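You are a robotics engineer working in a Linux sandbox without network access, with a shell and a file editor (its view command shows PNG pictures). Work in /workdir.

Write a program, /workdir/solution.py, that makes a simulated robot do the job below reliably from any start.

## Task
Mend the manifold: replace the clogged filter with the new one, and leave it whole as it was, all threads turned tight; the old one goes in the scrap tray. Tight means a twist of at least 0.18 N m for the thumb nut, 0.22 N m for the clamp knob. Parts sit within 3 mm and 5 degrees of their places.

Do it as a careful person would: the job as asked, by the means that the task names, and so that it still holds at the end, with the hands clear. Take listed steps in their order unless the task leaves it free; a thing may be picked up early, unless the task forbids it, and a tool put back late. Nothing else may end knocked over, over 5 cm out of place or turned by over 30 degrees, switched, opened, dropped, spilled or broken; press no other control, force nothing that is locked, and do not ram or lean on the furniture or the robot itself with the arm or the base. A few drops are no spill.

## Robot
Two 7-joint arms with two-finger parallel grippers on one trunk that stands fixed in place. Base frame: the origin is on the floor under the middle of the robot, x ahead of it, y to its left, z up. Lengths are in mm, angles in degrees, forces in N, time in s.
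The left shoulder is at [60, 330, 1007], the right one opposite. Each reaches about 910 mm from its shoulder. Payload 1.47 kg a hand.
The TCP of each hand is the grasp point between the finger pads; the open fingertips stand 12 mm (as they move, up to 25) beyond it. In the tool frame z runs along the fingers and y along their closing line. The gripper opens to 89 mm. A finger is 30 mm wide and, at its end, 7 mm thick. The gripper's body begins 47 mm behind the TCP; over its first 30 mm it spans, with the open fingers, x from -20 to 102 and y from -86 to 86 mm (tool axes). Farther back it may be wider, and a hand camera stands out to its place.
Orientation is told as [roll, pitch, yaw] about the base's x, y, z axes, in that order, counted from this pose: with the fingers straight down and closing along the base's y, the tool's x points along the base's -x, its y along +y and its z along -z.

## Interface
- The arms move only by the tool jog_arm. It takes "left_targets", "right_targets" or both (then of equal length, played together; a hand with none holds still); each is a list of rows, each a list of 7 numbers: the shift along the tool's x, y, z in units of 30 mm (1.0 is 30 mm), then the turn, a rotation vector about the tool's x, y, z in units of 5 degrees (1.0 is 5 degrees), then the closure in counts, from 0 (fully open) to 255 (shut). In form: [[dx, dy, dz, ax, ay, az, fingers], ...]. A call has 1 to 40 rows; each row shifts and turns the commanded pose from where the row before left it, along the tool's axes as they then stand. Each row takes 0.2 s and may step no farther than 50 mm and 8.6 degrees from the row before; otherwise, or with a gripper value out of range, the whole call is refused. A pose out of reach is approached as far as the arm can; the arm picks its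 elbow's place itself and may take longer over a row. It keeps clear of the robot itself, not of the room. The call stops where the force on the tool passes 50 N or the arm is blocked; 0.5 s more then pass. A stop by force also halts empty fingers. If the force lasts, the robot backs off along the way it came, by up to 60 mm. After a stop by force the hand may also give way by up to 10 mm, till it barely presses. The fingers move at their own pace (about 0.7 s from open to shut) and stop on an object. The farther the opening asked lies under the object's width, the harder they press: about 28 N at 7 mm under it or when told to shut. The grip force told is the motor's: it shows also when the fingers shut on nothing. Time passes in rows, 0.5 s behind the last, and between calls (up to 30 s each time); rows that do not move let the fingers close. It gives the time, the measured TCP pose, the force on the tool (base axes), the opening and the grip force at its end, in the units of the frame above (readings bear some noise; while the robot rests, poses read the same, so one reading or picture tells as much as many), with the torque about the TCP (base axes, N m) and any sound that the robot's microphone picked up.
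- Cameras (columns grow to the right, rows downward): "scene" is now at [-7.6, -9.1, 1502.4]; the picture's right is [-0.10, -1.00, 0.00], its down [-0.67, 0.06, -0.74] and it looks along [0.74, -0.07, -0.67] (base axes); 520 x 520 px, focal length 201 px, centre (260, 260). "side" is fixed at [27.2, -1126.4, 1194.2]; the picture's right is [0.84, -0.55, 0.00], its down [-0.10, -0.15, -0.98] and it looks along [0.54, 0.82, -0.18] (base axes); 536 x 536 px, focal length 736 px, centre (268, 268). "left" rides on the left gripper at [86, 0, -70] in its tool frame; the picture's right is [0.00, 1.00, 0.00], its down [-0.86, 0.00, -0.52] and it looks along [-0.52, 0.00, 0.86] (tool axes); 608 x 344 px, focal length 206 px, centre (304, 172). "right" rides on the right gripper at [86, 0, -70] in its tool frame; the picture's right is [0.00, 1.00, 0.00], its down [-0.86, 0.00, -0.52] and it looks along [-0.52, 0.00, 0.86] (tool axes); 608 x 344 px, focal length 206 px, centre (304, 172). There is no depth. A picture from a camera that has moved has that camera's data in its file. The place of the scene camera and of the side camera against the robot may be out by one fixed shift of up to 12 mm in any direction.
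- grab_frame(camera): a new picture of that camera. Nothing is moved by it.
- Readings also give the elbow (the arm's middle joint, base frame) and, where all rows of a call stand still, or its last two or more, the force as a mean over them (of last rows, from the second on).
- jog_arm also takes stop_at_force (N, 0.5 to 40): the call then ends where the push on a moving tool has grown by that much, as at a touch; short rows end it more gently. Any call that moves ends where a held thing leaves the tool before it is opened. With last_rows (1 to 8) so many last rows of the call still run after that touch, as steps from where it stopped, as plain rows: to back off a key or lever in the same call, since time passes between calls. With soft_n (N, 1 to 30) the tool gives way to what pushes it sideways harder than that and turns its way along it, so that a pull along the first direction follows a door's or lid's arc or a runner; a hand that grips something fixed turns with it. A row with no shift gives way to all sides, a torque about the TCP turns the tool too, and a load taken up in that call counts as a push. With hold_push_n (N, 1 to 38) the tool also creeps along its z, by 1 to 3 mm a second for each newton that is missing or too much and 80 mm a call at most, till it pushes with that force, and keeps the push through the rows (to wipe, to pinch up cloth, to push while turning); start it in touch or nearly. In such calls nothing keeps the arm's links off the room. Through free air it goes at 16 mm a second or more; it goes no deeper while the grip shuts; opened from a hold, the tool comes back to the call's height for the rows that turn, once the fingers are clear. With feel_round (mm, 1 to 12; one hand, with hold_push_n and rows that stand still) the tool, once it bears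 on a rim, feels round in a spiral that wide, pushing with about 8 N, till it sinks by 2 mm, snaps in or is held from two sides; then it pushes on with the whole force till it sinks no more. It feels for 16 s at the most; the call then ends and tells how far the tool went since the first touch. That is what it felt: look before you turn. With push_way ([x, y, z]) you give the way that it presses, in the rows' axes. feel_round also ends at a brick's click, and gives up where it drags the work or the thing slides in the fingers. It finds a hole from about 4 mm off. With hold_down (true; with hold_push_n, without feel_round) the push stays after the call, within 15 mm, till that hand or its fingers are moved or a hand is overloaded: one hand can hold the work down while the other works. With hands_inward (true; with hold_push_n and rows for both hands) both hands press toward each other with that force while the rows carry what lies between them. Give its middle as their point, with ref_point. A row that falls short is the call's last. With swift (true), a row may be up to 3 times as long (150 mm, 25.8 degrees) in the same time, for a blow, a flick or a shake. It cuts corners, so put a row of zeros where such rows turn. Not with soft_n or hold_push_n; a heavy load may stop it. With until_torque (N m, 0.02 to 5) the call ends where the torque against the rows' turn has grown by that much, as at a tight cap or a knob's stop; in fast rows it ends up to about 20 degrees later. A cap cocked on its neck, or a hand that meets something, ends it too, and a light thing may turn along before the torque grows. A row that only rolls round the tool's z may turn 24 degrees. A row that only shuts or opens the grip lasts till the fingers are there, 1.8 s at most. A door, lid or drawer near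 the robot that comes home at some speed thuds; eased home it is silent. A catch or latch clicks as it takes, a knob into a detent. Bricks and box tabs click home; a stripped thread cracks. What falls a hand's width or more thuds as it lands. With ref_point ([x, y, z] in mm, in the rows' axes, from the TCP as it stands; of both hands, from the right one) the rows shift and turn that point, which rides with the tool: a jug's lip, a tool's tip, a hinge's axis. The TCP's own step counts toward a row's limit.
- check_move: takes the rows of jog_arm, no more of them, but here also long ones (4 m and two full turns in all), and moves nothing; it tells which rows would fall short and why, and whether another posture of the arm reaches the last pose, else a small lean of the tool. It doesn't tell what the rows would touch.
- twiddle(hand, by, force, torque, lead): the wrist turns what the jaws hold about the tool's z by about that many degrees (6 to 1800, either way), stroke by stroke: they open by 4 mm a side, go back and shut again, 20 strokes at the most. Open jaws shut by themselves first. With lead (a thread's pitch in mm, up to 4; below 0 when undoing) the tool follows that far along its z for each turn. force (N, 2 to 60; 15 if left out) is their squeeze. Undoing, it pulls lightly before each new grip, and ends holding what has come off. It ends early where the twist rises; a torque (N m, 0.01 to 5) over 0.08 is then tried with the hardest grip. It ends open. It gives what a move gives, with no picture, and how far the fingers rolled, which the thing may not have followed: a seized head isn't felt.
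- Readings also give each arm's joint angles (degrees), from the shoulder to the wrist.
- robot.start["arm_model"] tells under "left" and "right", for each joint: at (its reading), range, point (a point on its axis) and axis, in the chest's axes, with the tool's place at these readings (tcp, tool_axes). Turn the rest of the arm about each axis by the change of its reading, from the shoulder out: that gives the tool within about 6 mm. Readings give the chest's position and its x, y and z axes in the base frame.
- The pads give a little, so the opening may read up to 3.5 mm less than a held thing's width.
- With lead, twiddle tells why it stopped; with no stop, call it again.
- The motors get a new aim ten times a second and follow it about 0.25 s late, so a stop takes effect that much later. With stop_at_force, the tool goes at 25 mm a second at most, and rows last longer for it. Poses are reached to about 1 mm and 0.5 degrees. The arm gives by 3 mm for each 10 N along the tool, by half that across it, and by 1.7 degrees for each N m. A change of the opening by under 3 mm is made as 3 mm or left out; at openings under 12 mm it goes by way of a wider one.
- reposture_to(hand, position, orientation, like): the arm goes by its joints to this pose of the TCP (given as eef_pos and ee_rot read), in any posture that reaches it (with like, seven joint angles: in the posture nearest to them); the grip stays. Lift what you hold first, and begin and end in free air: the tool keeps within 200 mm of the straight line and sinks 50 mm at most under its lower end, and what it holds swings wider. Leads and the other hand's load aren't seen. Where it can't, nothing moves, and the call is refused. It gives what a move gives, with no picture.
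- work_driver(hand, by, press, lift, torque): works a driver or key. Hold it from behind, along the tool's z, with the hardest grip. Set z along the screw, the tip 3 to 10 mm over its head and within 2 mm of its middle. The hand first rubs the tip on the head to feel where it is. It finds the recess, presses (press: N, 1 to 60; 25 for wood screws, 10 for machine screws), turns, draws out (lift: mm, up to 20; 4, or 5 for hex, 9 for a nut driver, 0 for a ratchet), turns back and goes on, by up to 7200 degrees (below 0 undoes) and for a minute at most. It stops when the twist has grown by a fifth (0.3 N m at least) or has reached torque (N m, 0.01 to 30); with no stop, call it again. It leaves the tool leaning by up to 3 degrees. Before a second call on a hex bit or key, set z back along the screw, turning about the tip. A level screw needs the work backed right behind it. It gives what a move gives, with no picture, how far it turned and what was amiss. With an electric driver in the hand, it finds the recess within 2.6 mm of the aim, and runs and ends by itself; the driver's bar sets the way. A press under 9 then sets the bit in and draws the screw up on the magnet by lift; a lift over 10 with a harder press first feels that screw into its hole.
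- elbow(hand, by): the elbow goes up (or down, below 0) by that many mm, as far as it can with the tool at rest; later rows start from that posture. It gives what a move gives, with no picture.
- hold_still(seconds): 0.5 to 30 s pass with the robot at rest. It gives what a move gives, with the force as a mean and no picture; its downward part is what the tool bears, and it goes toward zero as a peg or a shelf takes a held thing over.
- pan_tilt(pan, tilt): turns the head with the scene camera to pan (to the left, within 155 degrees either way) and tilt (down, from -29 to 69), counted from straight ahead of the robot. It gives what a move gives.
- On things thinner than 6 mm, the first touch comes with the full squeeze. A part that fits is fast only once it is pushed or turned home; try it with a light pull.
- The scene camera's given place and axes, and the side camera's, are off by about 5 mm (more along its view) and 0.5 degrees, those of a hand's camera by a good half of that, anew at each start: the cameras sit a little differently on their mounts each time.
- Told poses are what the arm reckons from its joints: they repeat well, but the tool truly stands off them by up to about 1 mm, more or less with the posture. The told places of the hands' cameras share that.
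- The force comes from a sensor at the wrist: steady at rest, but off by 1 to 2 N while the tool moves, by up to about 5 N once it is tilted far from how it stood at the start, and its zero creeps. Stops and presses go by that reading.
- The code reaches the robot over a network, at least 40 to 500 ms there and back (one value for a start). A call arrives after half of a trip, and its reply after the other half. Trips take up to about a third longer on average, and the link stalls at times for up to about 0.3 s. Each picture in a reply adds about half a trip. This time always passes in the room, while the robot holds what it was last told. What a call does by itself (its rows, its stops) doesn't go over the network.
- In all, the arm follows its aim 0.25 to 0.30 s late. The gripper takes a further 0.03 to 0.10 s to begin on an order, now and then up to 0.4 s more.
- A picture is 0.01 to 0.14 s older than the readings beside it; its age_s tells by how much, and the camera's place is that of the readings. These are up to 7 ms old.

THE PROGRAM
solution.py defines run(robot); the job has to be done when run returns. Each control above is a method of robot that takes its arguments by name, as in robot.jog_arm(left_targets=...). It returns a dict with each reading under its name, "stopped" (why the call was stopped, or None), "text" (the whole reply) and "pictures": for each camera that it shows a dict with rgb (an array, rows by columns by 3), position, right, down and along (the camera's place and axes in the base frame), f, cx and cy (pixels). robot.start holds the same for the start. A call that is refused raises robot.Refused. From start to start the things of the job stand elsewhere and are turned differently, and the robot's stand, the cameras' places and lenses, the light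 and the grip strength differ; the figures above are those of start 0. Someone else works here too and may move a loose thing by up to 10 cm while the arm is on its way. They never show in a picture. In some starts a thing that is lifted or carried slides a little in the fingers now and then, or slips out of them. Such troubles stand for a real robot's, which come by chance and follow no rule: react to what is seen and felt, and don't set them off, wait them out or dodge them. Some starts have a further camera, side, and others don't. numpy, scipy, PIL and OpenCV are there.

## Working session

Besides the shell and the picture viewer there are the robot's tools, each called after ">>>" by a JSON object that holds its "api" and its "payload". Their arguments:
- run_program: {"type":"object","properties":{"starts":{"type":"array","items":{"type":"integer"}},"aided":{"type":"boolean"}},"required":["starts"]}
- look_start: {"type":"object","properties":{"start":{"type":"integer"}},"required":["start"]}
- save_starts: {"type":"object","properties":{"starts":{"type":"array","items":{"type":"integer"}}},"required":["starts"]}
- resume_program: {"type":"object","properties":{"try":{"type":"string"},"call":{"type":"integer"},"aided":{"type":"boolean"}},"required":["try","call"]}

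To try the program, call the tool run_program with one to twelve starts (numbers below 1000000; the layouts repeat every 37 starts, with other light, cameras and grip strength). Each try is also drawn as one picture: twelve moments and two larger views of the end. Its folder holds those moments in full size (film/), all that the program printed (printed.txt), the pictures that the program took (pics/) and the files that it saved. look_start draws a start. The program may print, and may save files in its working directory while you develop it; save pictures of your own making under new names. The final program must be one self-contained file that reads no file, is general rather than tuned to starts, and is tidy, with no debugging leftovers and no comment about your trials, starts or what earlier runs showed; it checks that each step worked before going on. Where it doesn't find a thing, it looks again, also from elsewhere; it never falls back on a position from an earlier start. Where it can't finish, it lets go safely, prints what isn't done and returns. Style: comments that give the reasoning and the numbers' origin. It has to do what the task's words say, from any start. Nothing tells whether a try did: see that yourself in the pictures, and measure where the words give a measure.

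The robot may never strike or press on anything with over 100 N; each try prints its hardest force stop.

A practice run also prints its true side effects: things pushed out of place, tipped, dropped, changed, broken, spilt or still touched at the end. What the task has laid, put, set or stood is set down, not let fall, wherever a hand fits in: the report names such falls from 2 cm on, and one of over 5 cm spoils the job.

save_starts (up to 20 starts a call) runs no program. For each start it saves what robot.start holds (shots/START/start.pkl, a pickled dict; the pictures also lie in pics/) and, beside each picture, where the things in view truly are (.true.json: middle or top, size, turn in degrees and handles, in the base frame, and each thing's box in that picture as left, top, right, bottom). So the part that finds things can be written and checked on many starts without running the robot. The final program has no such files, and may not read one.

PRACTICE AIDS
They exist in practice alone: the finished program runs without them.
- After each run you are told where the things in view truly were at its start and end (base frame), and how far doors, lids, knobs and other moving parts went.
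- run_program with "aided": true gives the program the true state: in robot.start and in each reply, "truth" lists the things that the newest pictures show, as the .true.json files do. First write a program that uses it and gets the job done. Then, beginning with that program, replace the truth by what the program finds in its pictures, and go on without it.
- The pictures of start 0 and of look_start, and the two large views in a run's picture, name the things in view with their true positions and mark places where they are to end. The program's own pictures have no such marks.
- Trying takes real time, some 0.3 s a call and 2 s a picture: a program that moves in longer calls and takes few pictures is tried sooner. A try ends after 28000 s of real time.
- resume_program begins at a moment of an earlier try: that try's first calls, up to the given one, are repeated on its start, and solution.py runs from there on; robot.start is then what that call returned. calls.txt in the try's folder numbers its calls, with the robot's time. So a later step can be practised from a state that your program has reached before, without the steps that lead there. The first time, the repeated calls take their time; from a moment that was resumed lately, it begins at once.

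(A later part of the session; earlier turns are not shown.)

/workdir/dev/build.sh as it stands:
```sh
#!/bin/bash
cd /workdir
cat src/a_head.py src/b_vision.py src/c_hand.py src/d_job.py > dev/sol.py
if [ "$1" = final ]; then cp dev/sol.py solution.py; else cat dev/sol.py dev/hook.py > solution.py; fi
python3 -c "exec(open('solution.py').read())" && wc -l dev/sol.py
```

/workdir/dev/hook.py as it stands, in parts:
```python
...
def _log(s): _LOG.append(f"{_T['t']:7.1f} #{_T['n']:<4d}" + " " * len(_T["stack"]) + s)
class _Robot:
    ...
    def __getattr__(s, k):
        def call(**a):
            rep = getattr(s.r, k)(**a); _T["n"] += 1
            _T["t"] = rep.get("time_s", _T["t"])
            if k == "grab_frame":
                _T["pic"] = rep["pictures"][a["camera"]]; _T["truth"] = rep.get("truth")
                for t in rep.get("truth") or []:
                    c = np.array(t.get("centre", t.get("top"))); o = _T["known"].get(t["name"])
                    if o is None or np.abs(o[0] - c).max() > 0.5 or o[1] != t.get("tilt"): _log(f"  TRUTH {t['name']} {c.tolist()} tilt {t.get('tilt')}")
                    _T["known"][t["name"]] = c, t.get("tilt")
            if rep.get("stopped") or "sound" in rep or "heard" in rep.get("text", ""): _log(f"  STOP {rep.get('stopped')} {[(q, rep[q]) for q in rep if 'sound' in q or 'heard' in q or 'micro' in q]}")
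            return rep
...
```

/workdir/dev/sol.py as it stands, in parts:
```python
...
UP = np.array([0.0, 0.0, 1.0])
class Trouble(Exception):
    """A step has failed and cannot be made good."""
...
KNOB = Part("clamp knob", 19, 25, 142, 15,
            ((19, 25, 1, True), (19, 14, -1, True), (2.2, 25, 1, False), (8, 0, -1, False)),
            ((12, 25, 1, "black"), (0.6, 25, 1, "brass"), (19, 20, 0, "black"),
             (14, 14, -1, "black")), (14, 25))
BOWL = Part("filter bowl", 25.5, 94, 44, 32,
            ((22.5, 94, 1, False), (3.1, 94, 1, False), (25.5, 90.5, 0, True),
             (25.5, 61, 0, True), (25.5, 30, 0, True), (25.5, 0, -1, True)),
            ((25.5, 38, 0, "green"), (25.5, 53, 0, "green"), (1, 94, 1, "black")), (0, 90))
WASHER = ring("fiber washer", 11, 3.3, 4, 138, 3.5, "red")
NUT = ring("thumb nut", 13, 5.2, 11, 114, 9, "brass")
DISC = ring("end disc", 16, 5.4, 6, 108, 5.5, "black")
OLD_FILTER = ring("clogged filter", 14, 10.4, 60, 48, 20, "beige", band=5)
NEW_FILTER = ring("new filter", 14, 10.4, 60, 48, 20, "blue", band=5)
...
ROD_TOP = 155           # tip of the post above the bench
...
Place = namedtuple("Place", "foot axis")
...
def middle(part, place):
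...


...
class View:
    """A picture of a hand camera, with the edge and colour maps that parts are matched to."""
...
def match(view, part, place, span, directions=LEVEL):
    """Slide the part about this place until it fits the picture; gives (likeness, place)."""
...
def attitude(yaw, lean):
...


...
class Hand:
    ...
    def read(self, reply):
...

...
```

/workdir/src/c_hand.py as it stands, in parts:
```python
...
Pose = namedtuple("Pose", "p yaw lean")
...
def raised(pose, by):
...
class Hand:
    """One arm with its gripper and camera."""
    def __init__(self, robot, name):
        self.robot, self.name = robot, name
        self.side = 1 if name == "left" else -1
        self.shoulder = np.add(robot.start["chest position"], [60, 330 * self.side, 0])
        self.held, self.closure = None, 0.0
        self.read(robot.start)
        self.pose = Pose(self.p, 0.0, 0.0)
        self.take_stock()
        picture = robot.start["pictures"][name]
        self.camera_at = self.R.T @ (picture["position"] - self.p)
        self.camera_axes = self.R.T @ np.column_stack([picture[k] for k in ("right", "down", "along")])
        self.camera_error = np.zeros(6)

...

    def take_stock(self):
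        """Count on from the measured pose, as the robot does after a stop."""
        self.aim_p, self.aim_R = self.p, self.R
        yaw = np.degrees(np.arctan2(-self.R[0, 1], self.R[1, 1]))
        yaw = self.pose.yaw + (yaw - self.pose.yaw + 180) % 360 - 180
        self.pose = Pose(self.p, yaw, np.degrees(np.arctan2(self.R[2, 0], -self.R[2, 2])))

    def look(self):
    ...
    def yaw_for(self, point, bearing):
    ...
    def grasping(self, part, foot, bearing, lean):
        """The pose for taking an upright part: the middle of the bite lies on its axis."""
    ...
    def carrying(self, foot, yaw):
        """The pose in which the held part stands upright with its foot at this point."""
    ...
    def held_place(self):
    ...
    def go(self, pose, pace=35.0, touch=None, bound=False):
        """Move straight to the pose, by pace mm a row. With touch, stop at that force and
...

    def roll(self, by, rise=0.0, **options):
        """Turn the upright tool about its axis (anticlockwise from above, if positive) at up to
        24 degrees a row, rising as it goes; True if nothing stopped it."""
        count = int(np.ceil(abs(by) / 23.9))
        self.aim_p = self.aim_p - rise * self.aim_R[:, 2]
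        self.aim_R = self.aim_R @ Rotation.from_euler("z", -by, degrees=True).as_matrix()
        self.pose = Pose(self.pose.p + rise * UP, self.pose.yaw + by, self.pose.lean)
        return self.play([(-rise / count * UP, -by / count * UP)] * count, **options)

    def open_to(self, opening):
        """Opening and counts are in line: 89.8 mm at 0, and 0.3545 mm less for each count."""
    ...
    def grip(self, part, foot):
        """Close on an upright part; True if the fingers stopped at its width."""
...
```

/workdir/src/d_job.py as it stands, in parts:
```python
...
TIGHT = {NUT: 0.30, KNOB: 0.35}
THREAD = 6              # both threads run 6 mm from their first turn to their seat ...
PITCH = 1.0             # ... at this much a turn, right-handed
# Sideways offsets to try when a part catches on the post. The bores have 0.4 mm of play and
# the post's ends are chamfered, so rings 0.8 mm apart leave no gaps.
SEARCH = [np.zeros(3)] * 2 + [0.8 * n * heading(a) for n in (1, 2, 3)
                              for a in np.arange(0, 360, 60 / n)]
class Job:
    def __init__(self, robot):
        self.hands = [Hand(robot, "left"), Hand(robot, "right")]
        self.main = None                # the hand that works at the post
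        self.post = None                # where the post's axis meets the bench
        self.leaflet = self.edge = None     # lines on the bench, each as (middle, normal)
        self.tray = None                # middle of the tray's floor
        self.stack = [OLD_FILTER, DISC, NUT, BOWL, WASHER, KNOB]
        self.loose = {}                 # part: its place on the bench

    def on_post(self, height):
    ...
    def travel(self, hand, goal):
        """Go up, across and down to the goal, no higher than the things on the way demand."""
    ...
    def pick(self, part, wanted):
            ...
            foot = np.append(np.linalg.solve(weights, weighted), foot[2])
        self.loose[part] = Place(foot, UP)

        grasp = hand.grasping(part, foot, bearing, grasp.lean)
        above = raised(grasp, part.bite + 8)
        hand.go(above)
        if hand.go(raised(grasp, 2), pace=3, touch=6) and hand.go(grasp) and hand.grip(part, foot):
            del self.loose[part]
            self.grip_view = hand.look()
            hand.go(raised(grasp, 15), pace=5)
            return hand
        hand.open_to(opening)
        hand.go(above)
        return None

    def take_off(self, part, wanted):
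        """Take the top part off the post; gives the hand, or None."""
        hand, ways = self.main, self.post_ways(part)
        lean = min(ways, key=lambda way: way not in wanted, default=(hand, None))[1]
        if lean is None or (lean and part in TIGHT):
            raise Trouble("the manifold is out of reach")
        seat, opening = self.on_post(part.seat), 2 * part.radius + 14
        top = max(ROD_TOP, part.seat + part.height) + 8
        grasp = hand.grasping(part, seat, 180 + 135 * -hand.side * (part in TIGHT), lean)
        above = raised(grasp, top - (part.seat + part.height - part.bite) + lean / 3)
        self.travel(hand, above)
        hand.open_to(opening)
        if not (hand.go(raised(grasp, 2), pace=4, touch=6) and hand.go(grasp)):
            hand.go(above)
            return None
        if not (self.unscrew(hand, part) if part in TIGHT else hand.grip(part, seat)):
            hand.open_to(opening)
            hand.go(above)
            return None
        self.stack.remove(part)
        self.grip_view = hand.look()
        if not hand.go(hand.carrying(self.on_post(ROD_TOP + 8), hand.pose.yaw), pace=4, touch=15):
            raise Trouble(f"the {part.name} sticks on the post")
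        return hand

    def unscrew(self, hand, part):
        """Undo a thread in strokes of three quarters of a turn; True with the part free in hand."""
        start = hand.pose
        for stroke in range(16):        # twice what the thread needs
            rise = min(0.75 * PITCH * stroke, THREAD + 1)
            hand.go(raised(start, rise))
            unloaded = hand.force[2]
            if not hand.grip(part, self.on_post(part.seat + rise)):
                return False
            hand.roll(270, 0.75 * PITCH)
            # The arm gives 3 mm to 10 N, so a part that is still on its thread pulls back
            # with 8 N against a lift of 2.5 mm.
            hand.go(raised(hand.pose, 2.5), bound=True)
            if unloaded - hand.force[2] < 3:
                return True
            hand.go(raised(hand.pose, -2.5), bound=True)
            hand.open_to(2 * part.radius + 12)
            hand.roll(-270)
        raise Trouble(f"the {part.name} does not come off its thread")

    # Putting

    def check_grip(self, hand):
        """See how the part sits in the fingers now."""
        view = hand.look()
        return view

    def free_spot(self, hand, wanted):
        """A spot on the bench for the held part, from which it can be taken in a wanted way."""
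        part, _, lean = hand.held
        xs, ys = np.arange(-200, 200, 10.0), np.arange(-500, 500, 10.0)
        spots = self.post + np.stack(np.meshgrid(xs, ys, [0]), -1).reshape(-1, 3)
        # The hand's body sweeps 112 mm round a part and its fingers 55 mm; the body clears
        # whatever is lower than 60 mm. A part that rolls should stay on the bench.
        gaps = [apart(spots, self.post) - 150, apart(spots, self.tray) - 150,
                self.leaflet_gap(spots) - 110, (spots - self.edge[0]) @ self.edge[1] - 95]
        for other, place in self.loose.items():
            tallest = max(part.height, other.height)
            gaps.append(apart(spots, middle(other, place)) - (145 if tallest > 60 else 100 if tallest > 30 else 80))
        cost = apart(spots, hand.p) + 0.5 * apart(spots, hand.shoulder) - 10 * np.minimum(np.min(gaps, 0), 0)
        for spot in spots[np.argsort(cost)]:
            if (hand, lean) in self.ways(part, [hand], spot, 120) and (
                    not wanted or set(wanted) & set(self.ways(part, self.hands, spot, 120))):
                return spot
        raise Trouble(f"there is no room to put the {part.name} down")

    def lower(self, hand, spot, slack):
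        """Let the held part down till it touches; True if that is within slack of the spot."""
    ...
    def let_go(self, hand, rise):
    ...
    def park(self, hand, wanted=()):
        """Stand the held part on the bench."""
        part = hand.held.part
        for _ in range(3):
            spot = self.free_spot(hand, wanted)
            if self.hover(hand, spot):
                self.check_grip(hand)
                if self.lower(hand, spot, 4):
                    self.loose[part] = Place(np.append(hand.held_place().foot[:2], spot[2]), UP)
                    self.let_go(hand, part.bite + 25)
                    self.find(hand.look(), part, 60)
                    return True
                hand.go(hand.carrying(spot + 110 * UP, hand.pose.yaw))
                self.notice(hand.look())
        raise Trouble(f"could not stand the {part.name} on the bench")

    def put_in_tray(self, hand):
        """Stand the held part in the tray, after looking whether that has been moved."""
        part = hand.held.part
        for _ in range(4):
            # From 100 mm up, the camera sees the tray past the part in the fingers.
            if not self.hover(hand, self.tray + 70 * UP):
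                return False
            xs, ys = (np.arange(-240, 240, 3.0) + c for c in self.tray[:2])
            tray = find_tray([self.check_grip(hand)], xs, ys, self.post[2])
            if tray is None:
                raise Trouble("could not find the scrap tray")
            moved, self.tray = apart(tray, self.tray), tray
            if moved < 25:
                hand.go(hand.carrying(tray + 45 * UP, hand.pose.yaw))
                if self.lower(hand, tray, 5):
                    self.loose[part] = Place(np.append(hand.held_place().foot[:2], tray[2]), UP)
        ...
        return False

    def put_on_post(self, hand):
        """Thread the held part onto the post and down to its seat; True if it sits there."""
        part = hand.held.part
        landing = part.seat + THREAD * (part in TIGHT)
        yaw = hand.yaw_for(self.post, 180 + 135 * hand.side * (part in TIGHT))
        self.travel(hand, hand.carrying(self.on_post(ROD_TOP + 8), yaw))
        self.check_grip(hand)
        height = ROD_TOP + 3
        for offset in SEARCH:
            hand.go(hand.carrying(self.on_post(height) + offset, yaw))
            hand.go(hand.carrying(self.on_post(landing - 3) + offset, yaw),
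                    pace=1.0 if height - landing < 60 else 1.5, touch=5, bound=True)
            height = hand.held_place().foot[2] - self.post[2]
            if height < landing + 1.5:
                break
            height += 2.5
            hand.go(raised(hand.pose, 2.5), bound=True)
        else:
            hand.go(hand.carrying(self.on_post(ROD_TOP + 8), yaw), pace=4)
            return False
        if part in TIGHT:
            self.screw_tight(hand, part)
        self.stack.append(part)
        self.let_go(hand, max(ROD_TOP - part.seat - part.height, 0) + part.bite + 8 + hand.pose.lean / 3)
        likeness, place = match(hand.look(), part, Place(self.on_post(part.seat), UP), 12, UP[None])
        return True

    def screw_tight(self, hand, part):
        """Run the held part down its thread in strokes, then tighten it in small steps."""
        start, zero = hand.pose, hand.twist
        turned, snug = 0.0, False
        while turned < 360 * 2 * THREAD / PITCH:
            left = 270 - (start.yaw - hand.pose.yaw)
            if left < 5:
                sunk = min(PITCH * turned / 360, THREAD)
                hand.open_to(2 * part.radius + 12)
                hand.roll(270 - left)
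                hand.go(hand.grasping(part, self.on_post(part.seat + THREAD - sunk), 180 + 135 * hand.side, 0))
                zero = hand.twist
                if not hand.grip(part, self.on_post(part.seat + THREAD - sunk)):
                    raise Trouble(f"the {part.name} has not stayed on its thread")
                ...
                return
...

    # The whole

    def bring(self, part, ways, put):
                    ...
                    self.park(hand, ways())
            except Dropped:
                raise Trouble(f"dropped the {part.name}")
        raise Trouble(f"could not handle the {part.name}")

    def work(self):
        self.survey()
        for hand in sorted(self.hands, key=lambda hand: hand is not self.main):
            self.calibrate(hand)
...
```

View /workdir/dev/m.png

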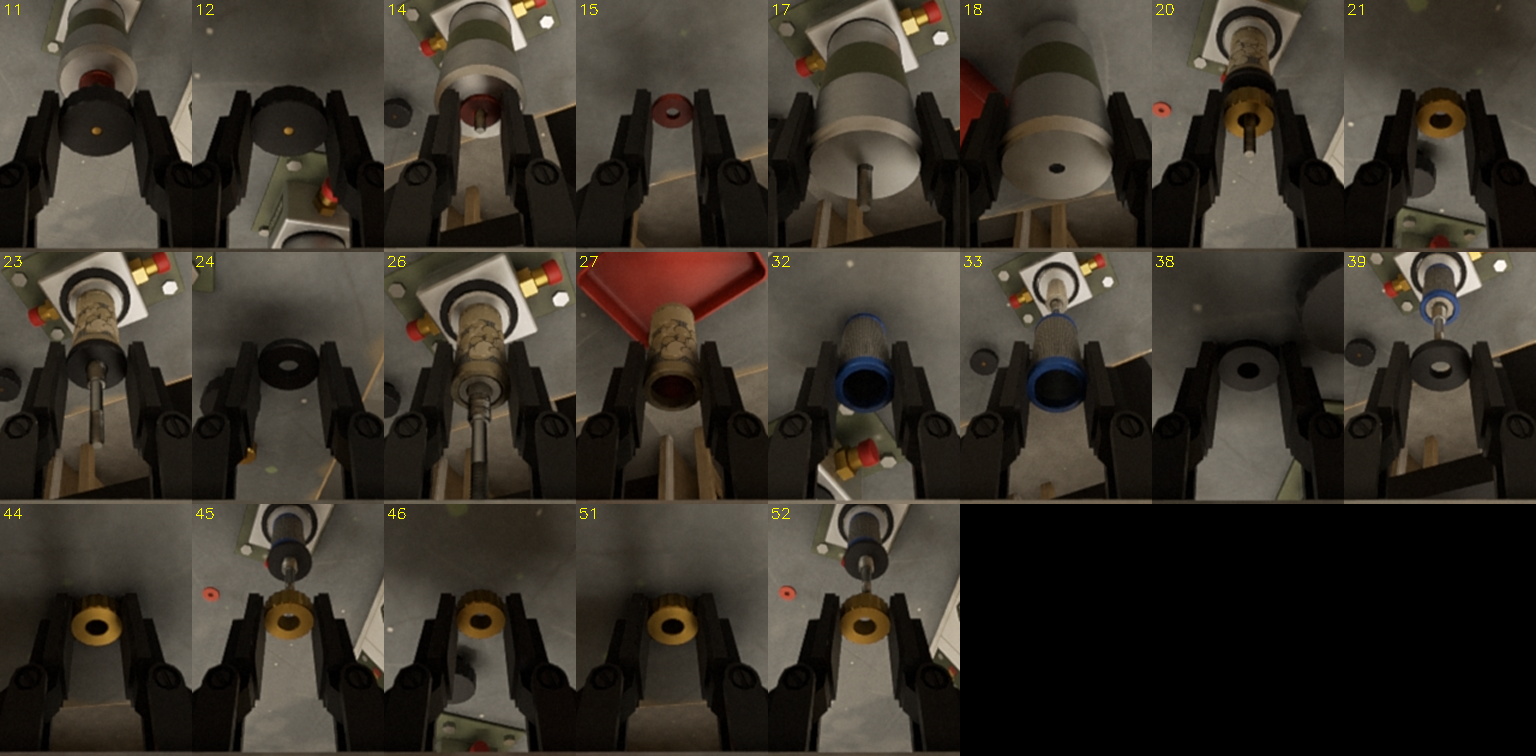

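```bash
cd /workdir; grep -il "crack\|thud\|click" runs/*/calls.txt runs/*/printed.txt runs/*/*.txt 2>/dev/null | head; sed -n 525,527p runs/012_start5/calls.txt | cut -c1-300
cat > dev/lv.py <<'E'
import numpy as np, cv2, pickle, time, sys
exec(open('/workdir/dev/sol.py').read())
np.set_printoptions(precision=2,suppress=True,linewidth=170)
PARTS={p.name:p for p in (KNOB,BOWL,WASHER,NUT,DISC,OLD_FILTER,NEW_FILTER)}
class H: pass
def load(run): return pickle.load(open(f'/workdir/runs/{run}/views.pkl','rb'))
def mk(v,err=None):
    h=H(); h.p,h.R,h.opening,h.camera_at,h.camera_axes=v['p'],v['R'],v['opening'],v['at'],v['axes']; h.camera_error=v['err'] if err is None else err
    return View(v['pic'],h)
def true(v,name):
    for t in v['truth'] or []:
        if t['name']==name: return t
E
cat > dev/t1.py <<'E'
exec(open('/workdir/dev/lv.py').read())
for run in sys.argv[1:]:
  for i,v in enumerate(load(run)):
    if v['held']:
        n,foot,lean=v['held']; part=PARTS[n]; view=mk(v)
        place=Place(v['p']+v['R']@foot, v['R']@attitude(0,lean)[2])
        l,pl=match(view,part,place,10,place.axis[None])
        t=true(v,n)
        print(i,n,v['stack'][-1][:10],f"{l:.2f}",((pl.foot-place.foot)@place.axis).round(2), t and (np.array(t.get('centre',t.get('top')))-middle(part,place)))
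E
python3 dev/t1.py 012_start5 012_start0
```

```text
525 931.1 s jog_arm
526 932.1 s jog_arm
527 933.1 s jog_arm
11 clamp knob take_off:c 0.88 0.53 [-0.59 -1.76  0.47]
12 clamp knob check_grip 0.84 0.82 [ 0.08 -1.08  0.47]
14 fiber washer take_off:f 0.54 0.25 [-0.38 -0.7   0.67]
15 fiber washer check_grip 0.68 0.82 [-0.2  -0.63  0.97]
17 filter bowl take_off:f 0.81 1.48 [-0.73 -1.04  0.67]
18 filter bowl check_grip 0.85 1.37 [ 0.26 -1.31  0.77]
20 thumb nut take_off:t 0.78 0.56 [-0.52 -0.71  0.17]
21 thumb nut check_grip 0.87 0.94 [-0.53 -0.89 -0.33]
23 end disc take_off:e 0.60 1.76 [-0.48 -0.91  0.67]
24 end disc check_grip 0.79 -0.28 [-0.14 -0.87  0.97]
26 clogged filter take_off:c 0.72 -0.1 [-0.21 -1.58  0.67]
27 clogged filter check_grip 0.76 0.48 [ 0.41 -0.49  0.77]
32 new filter pick:new f 0.77 1.2 [-0.76 -0.48  0.67]
33 new filter check_grip 0.78 1.61 [-0.93 -1.59  0.57]
38 end disc pick:end d 0.80 1.44 [-0.75 -1.3   0.67]
39 end disc check_grip 0.82 1.16 [-0.82 -0.39  0.47]
44 thumb nut pick:thumb 0.86 1.52 [ 0.49 -1.04  1.17]
45 thumb nut check_grip 0.85 -1.62 [-0.87 -0.88 -2.83]
46 thumb nut check_grip 0.88 -2.42 [ 0.7  -2.69 -4.53]
51 thumb nut pick:thumb 0.88 1.25 [ 0.03 -1.74  1.17]
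52 thumb nut check_grip 0.83 1.81 [-0.51 -0.98  0.57]
11 clamp knob take_off:c 0.92 0.61 [ 0.1  -0.4   0.22]
```

```bash
cd /workdir; python3 - <<'E'
import re
c=open('src/c_hand.py').read()
c=c.replace('''        self.read(robot.start)
        self.pose = Pose(self.p, 0.0, 0.0)
        self.take_stock()
''','''        self.read(robot.start)
        self.take_stock(near=0.0)
''')
c=c.replace('''    def take_stock(self):
        """Count on from the measured pose, as the robot does after a stop."""
        self.aim_p, self.aim_R = self.p, self.R
        yaw = np.degrees(np.arctan2(-self.R[0, 1], self.R[1, 1]))
        yaw = self.pose.yaw + (yaw - self.pose.yaw + 180) % 360 - 180
''','''    def take_stock(self, near=None):
        """Count on from the measured pose, as the robot does after a stop. Of the yaws that
        are whole turns apart, take the one in the wrist's range, or the one nearest to near."""
        self.aim_p, self.aim_R = self.p, self.R
        near = self.yaw_for(self.p, 180) if near is None else near
        yaw = near + (np.degrees(np.arctan2(-self.R[0, 1], self.R[1, 1])) - near + 180) % 360 - 180
''')
c=c.replace('''    def roll(self, by, rise=0.0, **options):
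        """Turn the upright tool about its axis (anticlockwise from above, if positive) at up to
        24 degrees a row, rising as it goes; True if nothing stopped it."""
        count = int(np.ceil(abs(by) / 23.9))
''','''    def roll(self, by, rise=0.0, pace=23.9, **options):
        """Turn the upright tool about its axis (anticlockwise from above, if positive) by pace
        degrees a row, rising as it goes; True if nothing stopped it."""
        count = int(np.ceil(abs(by) / pace))
''')
open('src/c_hand.py','w').write(c)

d=open('src/d_job.py').read()
a=d.index('    def unscrew(self'); b=d.index('    # Putting')
d=d[:a]+'''    def comes_up(self, hand, unloaded):
        """Pull lightly at the held part; True if it follows, else the pull is let off again."""
        low = hand.pose._replace(p=np.append(hand.pose.p[:2], hand.p[2]))
        # The arm gives 3 mm to 10 N, so a part on its thread holds 4 mm back with about 10 N.
        hand.go(raised(low, 4), bound=True)
        if hand.p[2] - low.p[2] > 2 and unloaded - hand.force[2] < 3:
            return True
        hand.go(low, bound=True)
        return False

    def unscrew(self, hand, part):
        """Undo a thread stroke by stroke; True with the part free in the hand."""
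        start = hand.pose
        for stroke in range(int(3 * THREAD / ADVANCE)):
            rise = min(ADVANCE * stroke, THREAD + 1)
            hand.go(raised(start, rise))
            unloaded = hand.force[2]
            if not hand.grip(part, self.on_post(part.seat + rise)):
                return False
            hand.roll(STROKE, ADVANCE)
            if rise > THREAD - 2 and self.comes_up(hand, unloaded):
                return True
            hand.open_to(2 * part.radius + 12)
            hand.roll(-STROKE)
        raise Trouble(f"the {part.name} does not come off its thread")

'''+d[b:]
d=d.replace('''PITCH = 1.0             # ... at this much a turn, right-handed
''','''STROKE = 270            # one stroke of the wrist ...
ADVANCE = 0.75          # ... moves them this far: they are right-handed, 1 mm a turn
''').replace("THREAD = 6              # both threads run 6 mm from their first turn to their seat ...","THREAD = 6              # both threads run 6 mm from their first turn to their seat")
a=d.index('    def check_grip(self'); b=d.index('    def free_spot(')
d=d[:a]+'''    def seen_in_hand(self, view):
        """How far above its reckoned place the held part shows."""
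        place = view.hand.held_place()
        _, seen = match(view, view.hand.held.part, place, 12, place.axis[None])
        return (seen.foot - place.foot) @ place.axis

    def check_grip(self, hand):
        """See whether the part has slid down in the fingers, and allow for that."""
        view = hand.look()
        slide = self.seen_in_hand(view) - self.seen_when_taken
        if abs(slide) > 1.5:            # two pictures of an unmoved part agree to about 1 mm
            hand.held = hand.held._replace(foot=hand.held.foot + slide * attitude(0, hand.held.lean)[2])
        return view

'''+d[b:]
d=d.replace("self.grip_view = hand.look()","self.seen_when_taken = self.seen_in_hand(hand.look())")
d=d.replace("- 10 * np.minimum(np.min(gaps, 0), 0)","- 30 * np.minimum(np.min(gaps, 0), 0)")
a=d.index('    def put_on_post(self'); b=d.index('    # The whole')
d=d[:a]+'''    def put_on_post(self, hand):
        """Thread the held part onto the post and down to its seat; True if it sits there."""
        part = hand.held.part
        landing = part.seat + THREAD * (part in TIGHT)
        yaw = hand.yaw_for(self.post, 180 + STROKE / 2 * hand.side * (part in TIGHT))
        self.travel(hand, hand.carrying(self.on_post(ROD_TOP + 15), yaw))
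        self.check_grip(hand)
        height = ROD_TOP + 3
        for offset in SEARCH:
            hand.go(hand.carrying(self.on_post(height) + offset, yaw))
            hand.go(hand.carrying(self.on_post(landing - 6) + offset, yaw),
                    pace=1.0 if height - landing < 60 else 1.5, touch=5, bound=True)
            height = hand.held_place().foot[2] - self.post[2]
            if height < landing + 2 and (part not in TIGHT or self.screw_tight(hand, part)):
                break
            height += 2.5
            hand.go(raised(hand.pose, 2.5), bound=True)
        else:
            hand.go(hand.carrying(self.on_post(ROD_TOP + 8), yaw), pace=4)
            return False
        self.stack.append(part)
        self.let_go(hand, max(ROD_TOP - part.seat - part.height, 0) + part.bite + 8 + hand.pose.lean / 3)
        likeness, place = match(hand.look(), part, Place(self.on_post(part.seat), UP), 12, UP[None])
        return True

    def screw_tight(self, hand, part):
        """Run the held part down its thread and tighten it; False if the thread does not take."""
        first, unloaded, zero = hand.pose.yaw, hand.force[2], hand.twist
        for stroke in range(int(2 * THREAD / ADVANCE)):
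            sunk = min(ADVANCE * (stroke + 1), THREAD)
            # The first strokes press 1 mm (3 N) ahead so that the thread takes. The last go at
            # 40 degrees a second, and so overrun the stop by 10 degrees, or about 0.07 N m.
            if not hand.roll(-STROKE, -ADVANCE - (stroke < 2), 23.9 if sunk < THREAD - 1 else 8,
                             until_torque=0.08):
                while hand.pose.yaw > first - STROKE:
                    hand.roll(-3)
                    if hand.twist - zero > TIGHT[part]:
                        return True
            if stroke == 1 and self.comes_up(hand, unloaded):
                return False
            hand.open_to(2 * part.radius + 12)
            hand.roll(first - hand.pose.yaw)
            foot = self.on_post(part.seat + THREAD - sunk)
            hand.go(hand.grasping(part, foot, 180, 0)._replace(yaw=first))
            unloaded, zero = hand.force[2], hand.twist
            if not hand.grip(part, foot):
                raise Trouble(f"the {part.name} has not stayed on its thread")
        raise Trouble(f"the {part.name} does not come tight")

'''+d[b:]
d=d.replace("180 + 135 * -hand.side * (part in TIGHT)","180 - STROKE / 2 * hand.side * (part in TIGHT)")
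d=d.replace('''            except Dropped:
                raise Trouble''','''            except Dropped:
                self.robot.hold_still(seconds=2)
                for hand in self.hands:
                    hand.take_stock()
                    hand.look()
                self.robot.grab_frame(camera="scene")
                raise Trouble''')
d=d.replace("        self.hands = [Hand(robot","        self.robot = robot\n        self.hands = [Hand(robot")
d=d.replace("if self.lower(hand, spot, 4):","if self.lower(hand, spot, 7):").replace("if self.lower(hand, tray, 5):","if self.lower(hand, tray, 7):")
open('src/d_job.py','w').write(d)
h=open('dev/hook.py').read()
h=h.replace('''            if rep.get("stopped") or "sound" in rep or "heard" in rep.get("text", ""): _log(f"  STOP {rep.get('stopped')} {[(q, rep[q]) for q in rep if 'sound' in q or 'heard' in q or 'micro' in q]}")''',
'''            if rep.get("stopped") and "as much as was asked" not in rep["stopped"] and "amount asked" not in rep["stopped"]: _log(f"  STOP {rep.get('stopped')}")
            for ln in rep.get("text", "").split("\\n"):
                if any(w in ln.lower() for w in ("sound", "heard", "thud", "crack", "click", "microph")): _log("  SOUND " + ln[:200])''')
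open('dev/hook.py','w').write(h)
E
dev/build.sh; grep -n "PITCH" src/*.py
```

```text
1064 dev/sol.py
```

>>> {"api": "run_program", "payload": {"starts": [0,1,2,3,4,5,6,7,8,9,11,12], "aided": true}}

```text
start 0: the program ran to its end; ended at 957 s after 507 calls; force stops 0; side effects: none; picture: runs/013_start0/film.png
truly, at the start (base frame, mm): bowl seal middle [690.0, -100.0, 782.0], turned -90.0 degrees; new filter middle [576.0, -181.0, 770.0], turned -146.0 degrees; filter bowl middle [690.0, -100.0, 831.0], turned -90.0 degrees; fiber washer middle [690.0, -100.0, 880.0], turned -90.0 degrees; clamp knob middle [690.0, -100.0, 894.0], turned -90.0 degrees; scrap top [745.0, 180.0, 744.0], turned -55.0 degrees
truly, at the end (base frame, mm): bowl seal middle [690.0, -100.0, 782.0], turned -90.0 degrees; new filter middle [690.0, -100.0, 818.0], turned -157.0 degrees; filter bowl middle [690.0, -100.0, 831.0], turned -104.0 degrees; fiber washer middle [690.0, -100.0, 880.0], turned -75.0 degrees; clamp knob middle [690.0, -100.0, 894.0], turned -71.0 degrees; clogged filter middle [748.0, 179.0, 774.0], turned -88.0 degrees; scrap top [745.0, 180.0, 744.0], turned -55.0 degrees
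t 957.4 calls 507 views 65 cpu 8

start 1: the program ran to its end; ended at 1137 s after 583 calls; force stops 0; side effects: none; picture: runs/013_start1/film.png
truly, at the start (base frame, mm): bowl seal middle [640.0, -100.0, 782.0], turned -90.0 degrees; new filter middle [605.0, -438.0, 770.0], turned -176.0 degrees; filter bowl middle [640.0, -100.0, 831.0], turned -90.0 degrees; fiber washer middle [640.0, -100.0, 880.0], turned -90.0 degrees; clamp knob middle [640.0, -100.0, 894.0], turned -90.0 degrees; scrap top [649.0, 105.0, 744.0], turned -72.0 degrees; scrap tray middle [649.0, 105.0, 755.0], turned -72.0 degrees
truly, at the end (base frame, mm): bowl seal middle [640.0, -100.0, 782.0], turned -90.0 degrees; new filter middle [640.0, -100.0, 818.0], turned -143.0 degrees; filter bowl middle [640.0, -100.0, 831.0], turned -45.0 degrees; fiber washer middle [640.0, -100.0, 880.0], turned -76.0 degrees; clamp knob middle [640.0, -100.0, 894.0], turned -75.0 degrees; clogged filter middle [652.0, 107.0, 774.0], turned -91.0 degrees; scrap top [649.0, 105.0, 744.0], turned -72.0 degrees
t 1137.2 calls 583 views 65 cpu 9

start 2: the program ran to its end; ended at 380 s after 219 calls; force stops 0; side effects: none; picture: runs/013_start2/film.png
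truly, at the start (base frame, mm): bowl seal middle [690.0, -150.0, 782.0], turned -90.0 degrees; new filter middle [716.0, -310.0, 770.0], turned 57.0 degrees; filter bowl middle [690.0, -150.0, 831.0], turned -90.0 degrees; fiber washer middle [690.0, -150.0, 880.0], turned -90.0 degrees; clamp knob middle [690.0, -150.0, 894.0], turned -90.0 degrees; scrap top [648.0, 67.0, 744.0], turned -94.0 degrees; scrap tray middle [648.0, 67.0, 755.0], turned -94.0 degrees
truly, at the end (base frame, mm): bowl seal middle [690.0, -150.0, 782.0], turned -90.0 degrees; filter core middle [690.0, -150.0, 818.0], turned -90.0 degrees; new filter middle [716.0, -310.0, 770.0], turned 57.0 degrees; end disc middle [713.0, -272.0, 743.0], turned -88.0 degrees; filter bowl middle [630.0, -539.0, 787.0], turned -97.0 degrees; fiber washer middle [699.0, -410.0, 742.0], turned -83.0 degrees; thumb nut middle [630.0, -280.0, 745.0], turned 164.0 degrees; clamp knob middle [630.0, -359.0, 752.0], turned 163.0 degrees; clogged filter middle [690.0, -150.0, 818.0], turned -90.0 degrees; scrap top [648.0, 67.0, 744.0], turned -94.0 degrees; leaflet middle [1055.0, -120.0, 873.0], turned -79.0 degrees; scrap tray middle [648.0, 67.0, 755.0], turned -94.0 degrees
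Not done: dropped the end disc
t 380.1 calls 219 views 26 cpu 4

start 3: the program ran to its end; ended at 1041 s after 572 calls; force stops 0; side effects: none; picture: runs/013_start3/film.png
truly, at the start (base frame, mm): bowl seal middle [640.0, -150.0, 782.0], turned -90.0 degrees; new filter middle [698.0, -468.0, 770.0], turned -109.0 degrees; filter bowl middle [640.0, -150.0, 831.0], turned -90.0 degrees; fiber washer middle [640.0, -150.0, 880.0], turned -90.0 degrees; clamp knob middle [640.0, -150.0, 894.0], turned -90.0 degrees; scrap top [610.0, 210.0, 744.0], turned -53.0 degrees; scrap tray middle [610.0, 210.0, 755.0], turned -53.0 degrees
truly, at the end (base frame, mm): bowl seal middle [640.0, -150.0, 782.0], turned -90.0 degrees; new filter middle [640.0, -150.0, 818.0], turned -95.0 degrees; filter bowl middle [640.0, -150.0, 831.0], turned -106.0 degrees; fiber washer middle [640.0, -150.0, 880.0], turned -75.0 degrees; clamp knob middle [640.0, -150.0, 894.0], turned -77.0 degrees; clogged filter middle [611.0, 210.0, 774.0], turned -92.0 degrees; scrap top [610.0, 210.0, 744.0], turned -53.0 degrees; scrap tray middle [610.0, 210.0, 755.0], turned -53.0 degrees
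t 1041.2 calls 572 views 65 cpu 9

start 4: the program ran to its end; ended at 363 s after 206 calls; force stops 0; side effects: none; picture: runs/013_start4/film.png
truly, at the start (base frame, mm): bowl seal middle [640.0, -100.0, 782.0], turned -90.0 degrees; new filter middle [671.0, -242.0, 770.0], turned -87.0 degrees; filter bowl middle [640.0, -100.0, 831.0], turned -90.0 degrees; clamp knob middle [640.0, -100.0, 894.0], turned -90.0 degrees; scrap top [690.0, 248.0, 744.0], turned -100.0 degrees
truly, at the end (base frame, mm): bowl seal middle [640.0, -100.0, 782.0], turned -90.0 degrees; new filter middle [671.0, -242.0, 770.0], turned -87.0 degrees; filter bowl middle [691.0, -391.0, 787.0], turned -86.0 degrees; fiber washer middle [581.0, 41.0, 742.0], turned -91.0 degrees; thumb nut middle [600.0, 120.0, 745.0], turned 175.0 degrees; clamp knob middle [581.0, -290.0, 752.0], turned 168.0 degrees; clogged filter middle [640.0, -100.0, 818.0], turned -90.0 degrees; scrap top [690.0, 248.0, 744.0], turned -100.0 degrees; scrap tray middle [690.0, 248.0, 755.0], turned -100.0 degrees; leaflet middle [928.0, -62.0, 873.0], turned -91.0 degrees
Not done: there is no free way for the right hand
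t 362.9 calls 206 views 23 cpu 3

start 5: the program ran to its end; ended at 1071 s after 587 calls; force stops 0; side effects: none; picture: runs/013_start5/film.png
truly, at the start (base frame, mm): bowl seal middle [640.0, 50.0, 782.0], turned -90.0 degrees; new filter middle [715.0, -45.0, 770.0], turned -71.0 degrees; filter bowl middle [640.0, 50.0, 831.0], turned -90.0 degrees; fiber washer middle [640.0, 50.0, 880.0], turned -90.0 degrees; clamp knob middle [640.0, 50.0, 894.0], turned -90.0 degrees; scrap top [661.0, 418.0, 744.0], turned -74.0 degrees
truly, at the end (base frame, mm): bowl seal middle [640.0, 50.0, 782.0], turned -90.0 degrees; new filter middle [639.0, 50.0, 818.0], turned -68.0 degrees; filter bowl middle [640.0, 49.0, 831.0], turned -104.0 degrees; fiber washer middle [640.0, 50.0, 880.0], turned -74.0 degrees; clamp knob middle [640.0, 50.0, 894.0], turned -85.0 degrees; clogged filter middle [663.0, 419.0, 774.0], turned -92.0 degrees; scrap top [661.0, 418.0, 744.0], turned -74.0 degrees; scrap tray middle [661.0, 418.0, 755.0], turned -74.0 degrees
t 1071.2 calls 587 views 65 cpu 9

start 6: the program ran to its end; ended at 958 s after 528 calls; force stops 0; side effects: none; picture: runs/013_start6/film.png
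truly, at the start (base frame, mm): bowl seal middle [640.0, -50.0, 782.0], turned -90.0 degrees; new filter middle [533.0, -172.0, 770.0], turned 113.0 degrees; filter bowl middle [640.0, -50.0, 831.0], turned -90.0 degrees; fiber washer middle [640.0, -50.0, 880.0], turned -90.0 degrees; clamp knob middle [640.0, -50.0, 894.0], turned -90.0 degrees; scrap top [710.0, 157.0, 744.0], turned -93.0 degrees
truly, at the end (base frame, mm): bowl seal middle [640.0, -50.0, 782.0], turned -90.0 degrees; new filter middle [641.0, -49.0, 818.0], turned 120.0 degrees; filter bowl middle [640.0, -50.0, 831.0], turned -60.0 degrees; fiber washer middle [640.0, -50.0, 880.0], turned -63.0 degrees; clamp knob middle [640.0, -50.0, 894.0], turned -74.0 degrees; clogged filter middle [711.0, 162.0, 774.0], turned -94.0 degrees; scrap top [710.0, 157.0, 744.0], turned -93.0 degrees
t 957.8 calls 528 views 65 cpu 8

start 7: the program ran to its end; ended at 989 s after 554 calls; force stops 0; side effects: none; picture: runs/013_start7/film.png
truly, at the start (base frame, mm): bowl seal middle [690.0, -100.0, 782.0], turned -90.0 degrees; new filter middle [624.0, -394.0, 770.0], turned -122.0 degrees; filter bowl middle [690.0, -100.0, 831.0], turned -90.0 degrees; fiber washer middle [690.0, -100.0, 880.0], turned -90.0 degrees; clamp knob middle [690.0, -100.0, 894.0], turned -90.0 degrees; scrap top [744.0, 129.0, 744.0], turned -87.0 degrees
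truly, at the end (base frame, mm): bowl seal middle [690.0, -100.0, 782.0], turned -90.0 degrees; new filter middle [691.0, -100.0, 818.0], turned -96.0 degrees; filter bowl middle [690.0, -100.0, 831.0], turned -105.0 degrees; fiber washer middle [690.0, -100.0, 880.0], turned -75.0 degrees; clamp knob middle [690.0, -100.0, 894.0], turned -72.0 degrees; clogged filter middle [745.0, 133.0, 774.0], turned -91.0 degrees; scrap top [744.0, 129.0, 744.0], turned -87.0 degrees
t 988.7 calls 554 views 65 cpu 8

start 8: the program ran to its end; ended at 1002 s after 549 calls; force stops 0; side effects: none; picture: runs/013_start8/film.png
truly, at the start (base frame, mm): bowl seal middle [640.0, -150.0, 782.0], turned -90.0 degrees; new filter middle [646.0, -265.0, 770.0], turned -131.0 degrees; filter bowl middle [640.0, -150.0, 831.0], turned -90.0 degrees; fiber washer middle [640.0, -150.0, 880.0], turned -90.0 degrees; clamp knob middle [640.0, -150.0, 894.0], turned -90.0 degrees; scrap top [629.0, 182.0, 744.0], turned -79.0 degrees; scrap tray middle [629.0, 182.0, 755.0], turned -79.0 degrees
truly, at the end (base frame, mm): bowl seal middle [640.0, -150.0, 782.0], turned -90.0 degrees; new filter middle [639.0, -150.0, 818.0], turned -121.0 degrees; filter bowl middle [640.0, -150.0, 831.0], turned -75.0 degrees; fiber washer middle [640.0, -150.0, 880.0], turned -88.0 degrees; clamp knob middle [640.0, -150.0, 894.0], turned -89.0 degrees; clogged filter middle [630.0, 184.0, 774.0], turned -95.0 degrees; scrap top [629.0, 182.0, 744.0], turned -79.0 degrees; scrap tray middle [629.0, 182.0, 755.0], turned -79.0 degrees
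t 1002.0 calls 549 views 67 cpu 9

start 9: the program ran to its end; ended at 745 s after 339 calls; force stops 0; side effects: none; picture: runs/013_start9/film.png
truly, at the start (base frame, mm): bowl seal middle [640.0, 50.0, 782.0], turned -90.0 degrees; new filter middle [709.0, -322.0, 770.0], turned 132.0 degrees; filter bowl middle [640.0, 50.0, 831.0], turned -90.0 degrees; fiber washer middle [640.0, 50.0, 880.0], turned -90.0 degrees; clamp knob middle [640.0, 50.0, 894.0], turned -90.0 degrees; scrap top [572.0, 346.0, 744.0], turned -100.0 degrees
truly, at the end (base frame, mm): bowl seal middle [640.0, 50.0, 782.0], turned -90.0 degrees; new filter middle [639.0, 50.0, 818.0], turned 161.0 degrees; end disc middle [640.0, 50.0, 851.0], turned -105.0 degrees; filter bowl middle [591.0, -100.0, 787.0], turned -89.0 degrees; fiber washer middle [660.0, 200.0, 742.0], turned -92.0 degrees; thumb nut middle [739.0, 171.0, 745.0], turned -177.0 degrees; clamp knob middle [580.0, 190.0, 752.0], turned 176.0 degrees; scrap top [572.0, 346.0, 744.0], turned -100.0 degrees; scrap tray middle [572.0, 346.0, 755.0], turned -100.0 degrees; leaflet middle [1024.0, 97.0, 873.0], turned -87.0 degrees
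Not done: dropped the thumb nut
t 742.4 calls 339 views 52 cpu 7

start 11: the program ran to its end; ended at 53 s after 28 calls; force stops 0; side effects: none; picture: runs/013_start11/film.png
truly, at the start (base frame, mm): bowl seal middle [640.0, 50.0, 782.0], turned -90.0 degrees; new filter middle [574.0, -52.0, 770.0], turned 37.0 degrees; filter bowl middle [640.0, 50.0, 831.0], turned -90.0 degrees; fiber washer middle [640.0, 50.0, 880.0], turned -90.0 degrees; clamp knob middle [640.0, 50.0, 894.0], turned -90.0 degrees; scrap top [608.0, 254.0, 744.0], turned -109.0 degrees
truly, at the end (base frame, mm): bowl seal middle [640.0, 50.0, 782.0], turned -90.0 degrees; new filter middle [574.0, -52.0, 770.0], turned 37.0 degrees; filter bowl middle [640.0, 50.0, 831.0], turned -90.0 degrees; fiber washer middle [640.0, 50.0, 880.0], turned -90.0 degrees; clamp knob middle [640.0, 50.0, 894.0], turned -90.0 degrees; scrap top [608.0, 254.0, 744.0], turned -109.0 degrees; scrap tray middle [608.0, 254.0, 755.0], turned -109.0 degrees; leaflet middle [1029.0, 123.0, 873.0], turned -72.0 degrees
Not done: could not measure where the post stands
t 52.4 calls 28 views 8 cpu 1

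start 12: the program ran to its end; ended at 385 s after 205 calls; force stops 0; side effects: none; picture: runs/013_start12/film.png
truly, at the start (base frame, mm): bowl seal middle [690.0, -50.0, 782.0], turned -90.0 degrees; new filter middle [770.0, -395.0, 770.0], turned -107.0 degrees; filter bowl middle [690.0, -50.0, 831.0], turned -90.0 degrees; fiber washer middle [690.0, -50.0, 880.0], turned -90.0 degrees; clamp knob middle [690.0, -50.0, 894.0], turned -90.0 degrees; scrap top [680.0, 163.0, 744.0], turned -121.0 degrees
truly, at the end (base frame, mm): bowl seal middle [690.0, -50.0, 782.0], turned -90.0 degrees; new filter middle [770.0, -395.0, 770.0], turned -107.0 degrees; end disc middle [690.0, -50.0, 851.0], turned -90.0 degrees; filter bowl middle [631.0, -340.0, 787.0], turned -85.0 degrees; fiber washer middle [710.0, -200.0, 742.0], turned -87.0 degrees; thumb nut middle [760.0, -270.0, 745.0], turned 155.0 degrees; clamp knob middle [628.0, -193.0, 752.0], turned 170.0 degrees; clogged filter middle [690.0, -50.0, 818.0], turned -90.0 degrees; scrap top [680.0, 163.0, 744.0], turned -121.0 degrees; leaflet middle [1077.0, 10.0, 873.0], turned -93.0 degrees; scrap tray middle [680.0, 163.0, 755.0], turned -121.0 degrees
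Not done: there is no free way for the right hand
t 384.4 calls 205 views 23 cpu 3
```

```bash
cd /workdir; for s in 2 9 4 12 11; do echo == $s; tail -n 16 runs/013_start$s/trace.txt | cut -c1-190; done; grep -h "SOUND\|STOP" runs/013_*/trace.txt | cut -c1-170 | sort | uniq -c | head -20
```

```text
== 2
  375.3 #214   go(right,([690.50 -149.60 930.50],-164.03,0),pace=4,touch=15) = True err [0.30 -0.20 0.40] z 930.9 yaw -164 F [0.30 -0.10 -0.10] M 0.000 w 30.9
  375.3 #214  < take_off = right 
  375.3 #214  > park(right,((right,0),(right,10),(right,20),(right,30),(right,40)))
  375.3 #214   > free_spot(right,((right,0),(right,10),(right,20),(right,30),(right,40)))
  375.3 #214   < free_spot = [750.92 -469.48 741.41] 
  375.3 #214   > hover(right,[750.92 -469.48 741.41])
  377.5 #215       STOP stopped in row 6 (right hand): the held thing left the tool; the commanded pose is now the measured one
  377.5 #215       SOUND heard: thud
  377.5 #215    ! go(right,([750.50 -469.62 902.50],-161.41,0)) Dropped 
  377.5 #215   ! hover(right,[750.92 -469.48 741.41]) Dropped 
  377.5 #215  ! park(right,((right,0),(right,10),(right,20),(right,30),(right,40))) Dropped 
  380.1 #217    TRUTH end disc [713.0, -272.0, 743.0] tilt 0
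  380.1 #217  view24 left
  380.1 #218    TRUTH filter core [690.0, -150.0, 818.0] tilt 0
  380.1 #218  view25 right
  380.1 #219 ! bring(end disc,fn,fn) Trouble dropped the end disc
== 9
  730.7 #330   go(left,([740.72 169.34 784.96],166.72,0)) = True err [-0.12 0.16 0.54] z 785.5 yaw 167 F [-0.20 0.00 0.60] M -0.010 w 45.4
  733.1 #331   go(left,([740.72 169.34 769.96],166.72,0),pace=3,touch=6) = True err [-0.22 -0.64 -0.06] z 769.9 yaw 167 F [-0.20 -0.40 0.30] M -0.010 w 45.4
  734.6 #332   go(left,([740.72 169.34 767.96],166.72,0)) = True err [-0.22 -0.54 0.04] z 768.0 yaw 167 F [-0.20 -0.40 0.30] M -0.010 w 45.4
  736.7 #333   grip(left,thumb nut,[740.72 169.34 741.11]) = True err [-0.12 -0.54 0.24] z 768.2 yaw 167 F [0.00 -0.30 0.20] M -0.010 w 25.3
  736.7 #334     TRUTH thumb nut [740.0, 170.0, 746.0] tilt 0
  736.7 #334   view49 left
  736.7 #334   > seen_in_hand(view49)
  736.7 #334      match view49 thumb nut 0.88 at [740.60 168.80 742.15] axis [0.00 0.00 1.00] moved [0.00 0.00 1.04]
  736.7 #334   < seen_in_hand = 1.04 
  739.4 #335      STOP stopped in row 4 (left hand): the held thing left the tool; the commanded pose is now the measured one
  739.4 #335   ! go(left,([740.72 169.34 782.96],166.72,0),pace=5) Dropped 
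  739.4 #335  ! pick(thumb nut,((left,0),(left,10),(left,20),(left,30),(left,40))) Dropped 
  742.4 #337    TRUTH thumb nut [739.0, 171.0, 745.0] tilt 0
  742.4 #337  view50 left
  742.4 #338  view51 right
  742.4 #339 ! bring(thumb nut,fn,fn) Trouble dropped the thumb nut
== 4
  355.4 #201    < seen_in_hand = 0.88 
  355.4 #201   < check_grip = view21 
  355.4 #201   > lower(right,[599.91 119.79 740.51],7)
  357.4 #202    go(right,([599.78 119.84 775.20],-20.21,0),pace=5,touch=6) = True err [-0.18 -0.04 0.00] z 775.2 yaw -20 F [-0.10 0.10 -0.50] M -0.010 w 25.3
  360.3 #203    go(right,([599.78 119.84 761.20],-20.21,0),pace=0.80,touch=3) = False err [0.00 0.00 0.00] z 768.7 yaw -20 F [0.00 0.20 0.10] M 0.000 w 25.3
  360.3 #203   < lower = True 
  360.3 #203   > let_go(right,34)
  362.9 #205    go(right,([599.40 120.20 802.70],-19.90,0.10),pace=10) = True err [0.50 -0.20 -0.20] z 802.5 yaw -20 F [-0.10 -0.10 -0.20] M -0.010 w 39.2
  362.9 #206     TRUTH thumb nut [600.0, 120.0, 745.0] tilt 0
  362.9 #206   view22 right
  362.9 #206     match view22 thumb nut 0.90 at [599.72 119.88 740.51] axis [0.00 0.00 1.00] moved [0.22 -0.34 0.00]
  362.9 #206  < park = True 
  362.9 #206 > bring(end disc,fn,fn)
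  362.9 #206  > take_off(end disc,((right,0),(right,10),(right,20),(right,30),(right,40)))
  362.9 #206  ! take_off(end disc,((right,0),(right,10),(right,20),(right,30),(right,40))) Trouble there is no free way for the right hand
  362.9 #206 ! bring(end disc,fn,fn) Trouble there is no free way for the right hand
== 12
  376.5 #200    < seen_in_hand = -0.50 
  376.5 #200   < check_grip = view21 
  376.5 #200   > lower(right,[759.91 -269.92 740.74],7)
  378.6 #201    go(right,([759.91 -269.91 775.80],-40.09,0),pace=5,touch=6) = True err [0.19 -0.09 0.20] z 776.0 yaw -40 F [-0.40 0.50 -0.40] M -0.010 w 25.2
  381.7 #202    go(right,([759.91 -269.91 761.80],-40.09,0),pace=0.80,touch=3) = False err [0.00 0.00 0.00] z 769.3 yaw -40 F [0.00 0.30 0.70] M -0.010 w 25.2
  381.7 #202   < lower = True 
  381.7 #202   > let_go(right,34)
  384.4 #204    go(right,([760.00 -269.70 803.30],-39.80,-0.10),pace=10) = True err [0.00 -0.50 0.40] z 803.7 yaw -40 F [-0.20 0.40 0.00] M -0.010 w 39.1
  384.4 #205     TRUTH thumb nut [760.0, -270.0, 745.0] tilt 0
  384.4 #205   view22 right
  384.4 #205     match view22 thumb nut 0.86 at [759.95 -270.07 740.74] axis [0.00 0.00 1.00] moved [0.00 -0.22 0.00]
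  384.4 #205  < park = True 
  384.4 #205 > bring(end disc,fn,fn)
  384.4 #205  > take_off(end disc,((right,0),(right,10),(right,20),(right,30),(right,40)))
  384.4 #205  ! take_off(end disc,((right,0),(right,10),(right,20),(right,30),(right,40))) Trouble there is no free way for the right hand
  384.4 #205 ! bring(end disc,fn,fn) Trouble there is no free way for the right hand
== 11
   31.2 #17     match view4 clamp knob 0.82 at [642.09 45.45 886.00] axis [0.00 0.00 1.00] moved [-3.05 -9.45 0.00]
   36.3 #18   go(left,([641.82 46.76 955.78],274.03,0)) = True err [-0.12 -0.06 0.92] z 956.7 yaw 274 F [0.10 0.30 -0.90] M 0.000 w 62.1
   37.6 #19   go(left,([641.82 46.76 940.78],274.03,0)) = True err [-0.42 -0.06 -0.28] z 940.5 yaw 274 F [0.20 0.00 -0.90] M 0.010 w 62.1
   37.6 #20   view5 left
   37.6 #20     match view5 clamp knob 0.87 at [639.32 52.96 883.78] axis [0.00 0.00 1.00] moved [-2.50 6.20 0.00]
   39.4 #21   go(left,([641.82 46.76 950.86],274.03,0)) = True err [0.38 0.34 -0.06] z 950.8 yaw 274 F [0.00 -0.10 -1.00] M -0.010 w 62.1
   43.7 #22   go(left,([640.09 48.36 950.86],154.09,0)) = True err [0.41 -0.46 -0.36] z 950.5 yaw 154 F [0.00 0.20 -0.80] M 0.000 w 62.1
   45.0 #23   go(left,([640.09 48.36 935.86],154.09,0)) = True err [-0.69 0.24 -0.16] z 935.7 yaw 154 F [-0.30 -0.20 -0.60] M 0.000 w 62.1
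   45.0 #24   view6 left
   45.0 #24     match view6 clamp knob 0.90 at [639.40 49.95 878.86] axis [0.00 0.00 1.00] moved [-0.69 1.59 0.00]
   46.8 #25   go(left,([640.09 48.36 950.86],154.09,0)) = True err [0.51 -0.26 0.64] z 951.5 yaw 154 F [0.00 -0.20 -1.10] M 0.000 w 62.1
   51.1 #26   go(left,([640.15 49.35 950.86],34.17,0)) = True err [-0.05 0.25 0.94] z 951.8 yaw 34 F [0.10 -0.20 -0.90] M 0.000 w 62.1
   52.4 #27   go(left,([640.15 49.35 941.00],34.17,0)) = True err [0.35 0.35 -0.50] z 940.5 yaw 34 F [-0.10 -0.10 -0.70] M 0.010 w 62.1
   52.4 #28   view7 left
   52.4 #28     match view7 clamp knob 0.93 at [639.82 49.24 884.00] axis [0.00 0.00 1.00] moved [-0.33 -0.11 0.00]
   52.4 #28  ! calibrate(left) Trouble could not measure where the post stands
      1   377.5 #215       SOUND heard: thud
      1   377.5 #215       STOP stopped in row 6 (right hand): the held thing left the tool; the commanded pose is now the measured one
      1   739.4 #335      STOP stopped in row 4 (left hand): the held thing left the tool; the commanded pose is now the measured one
```

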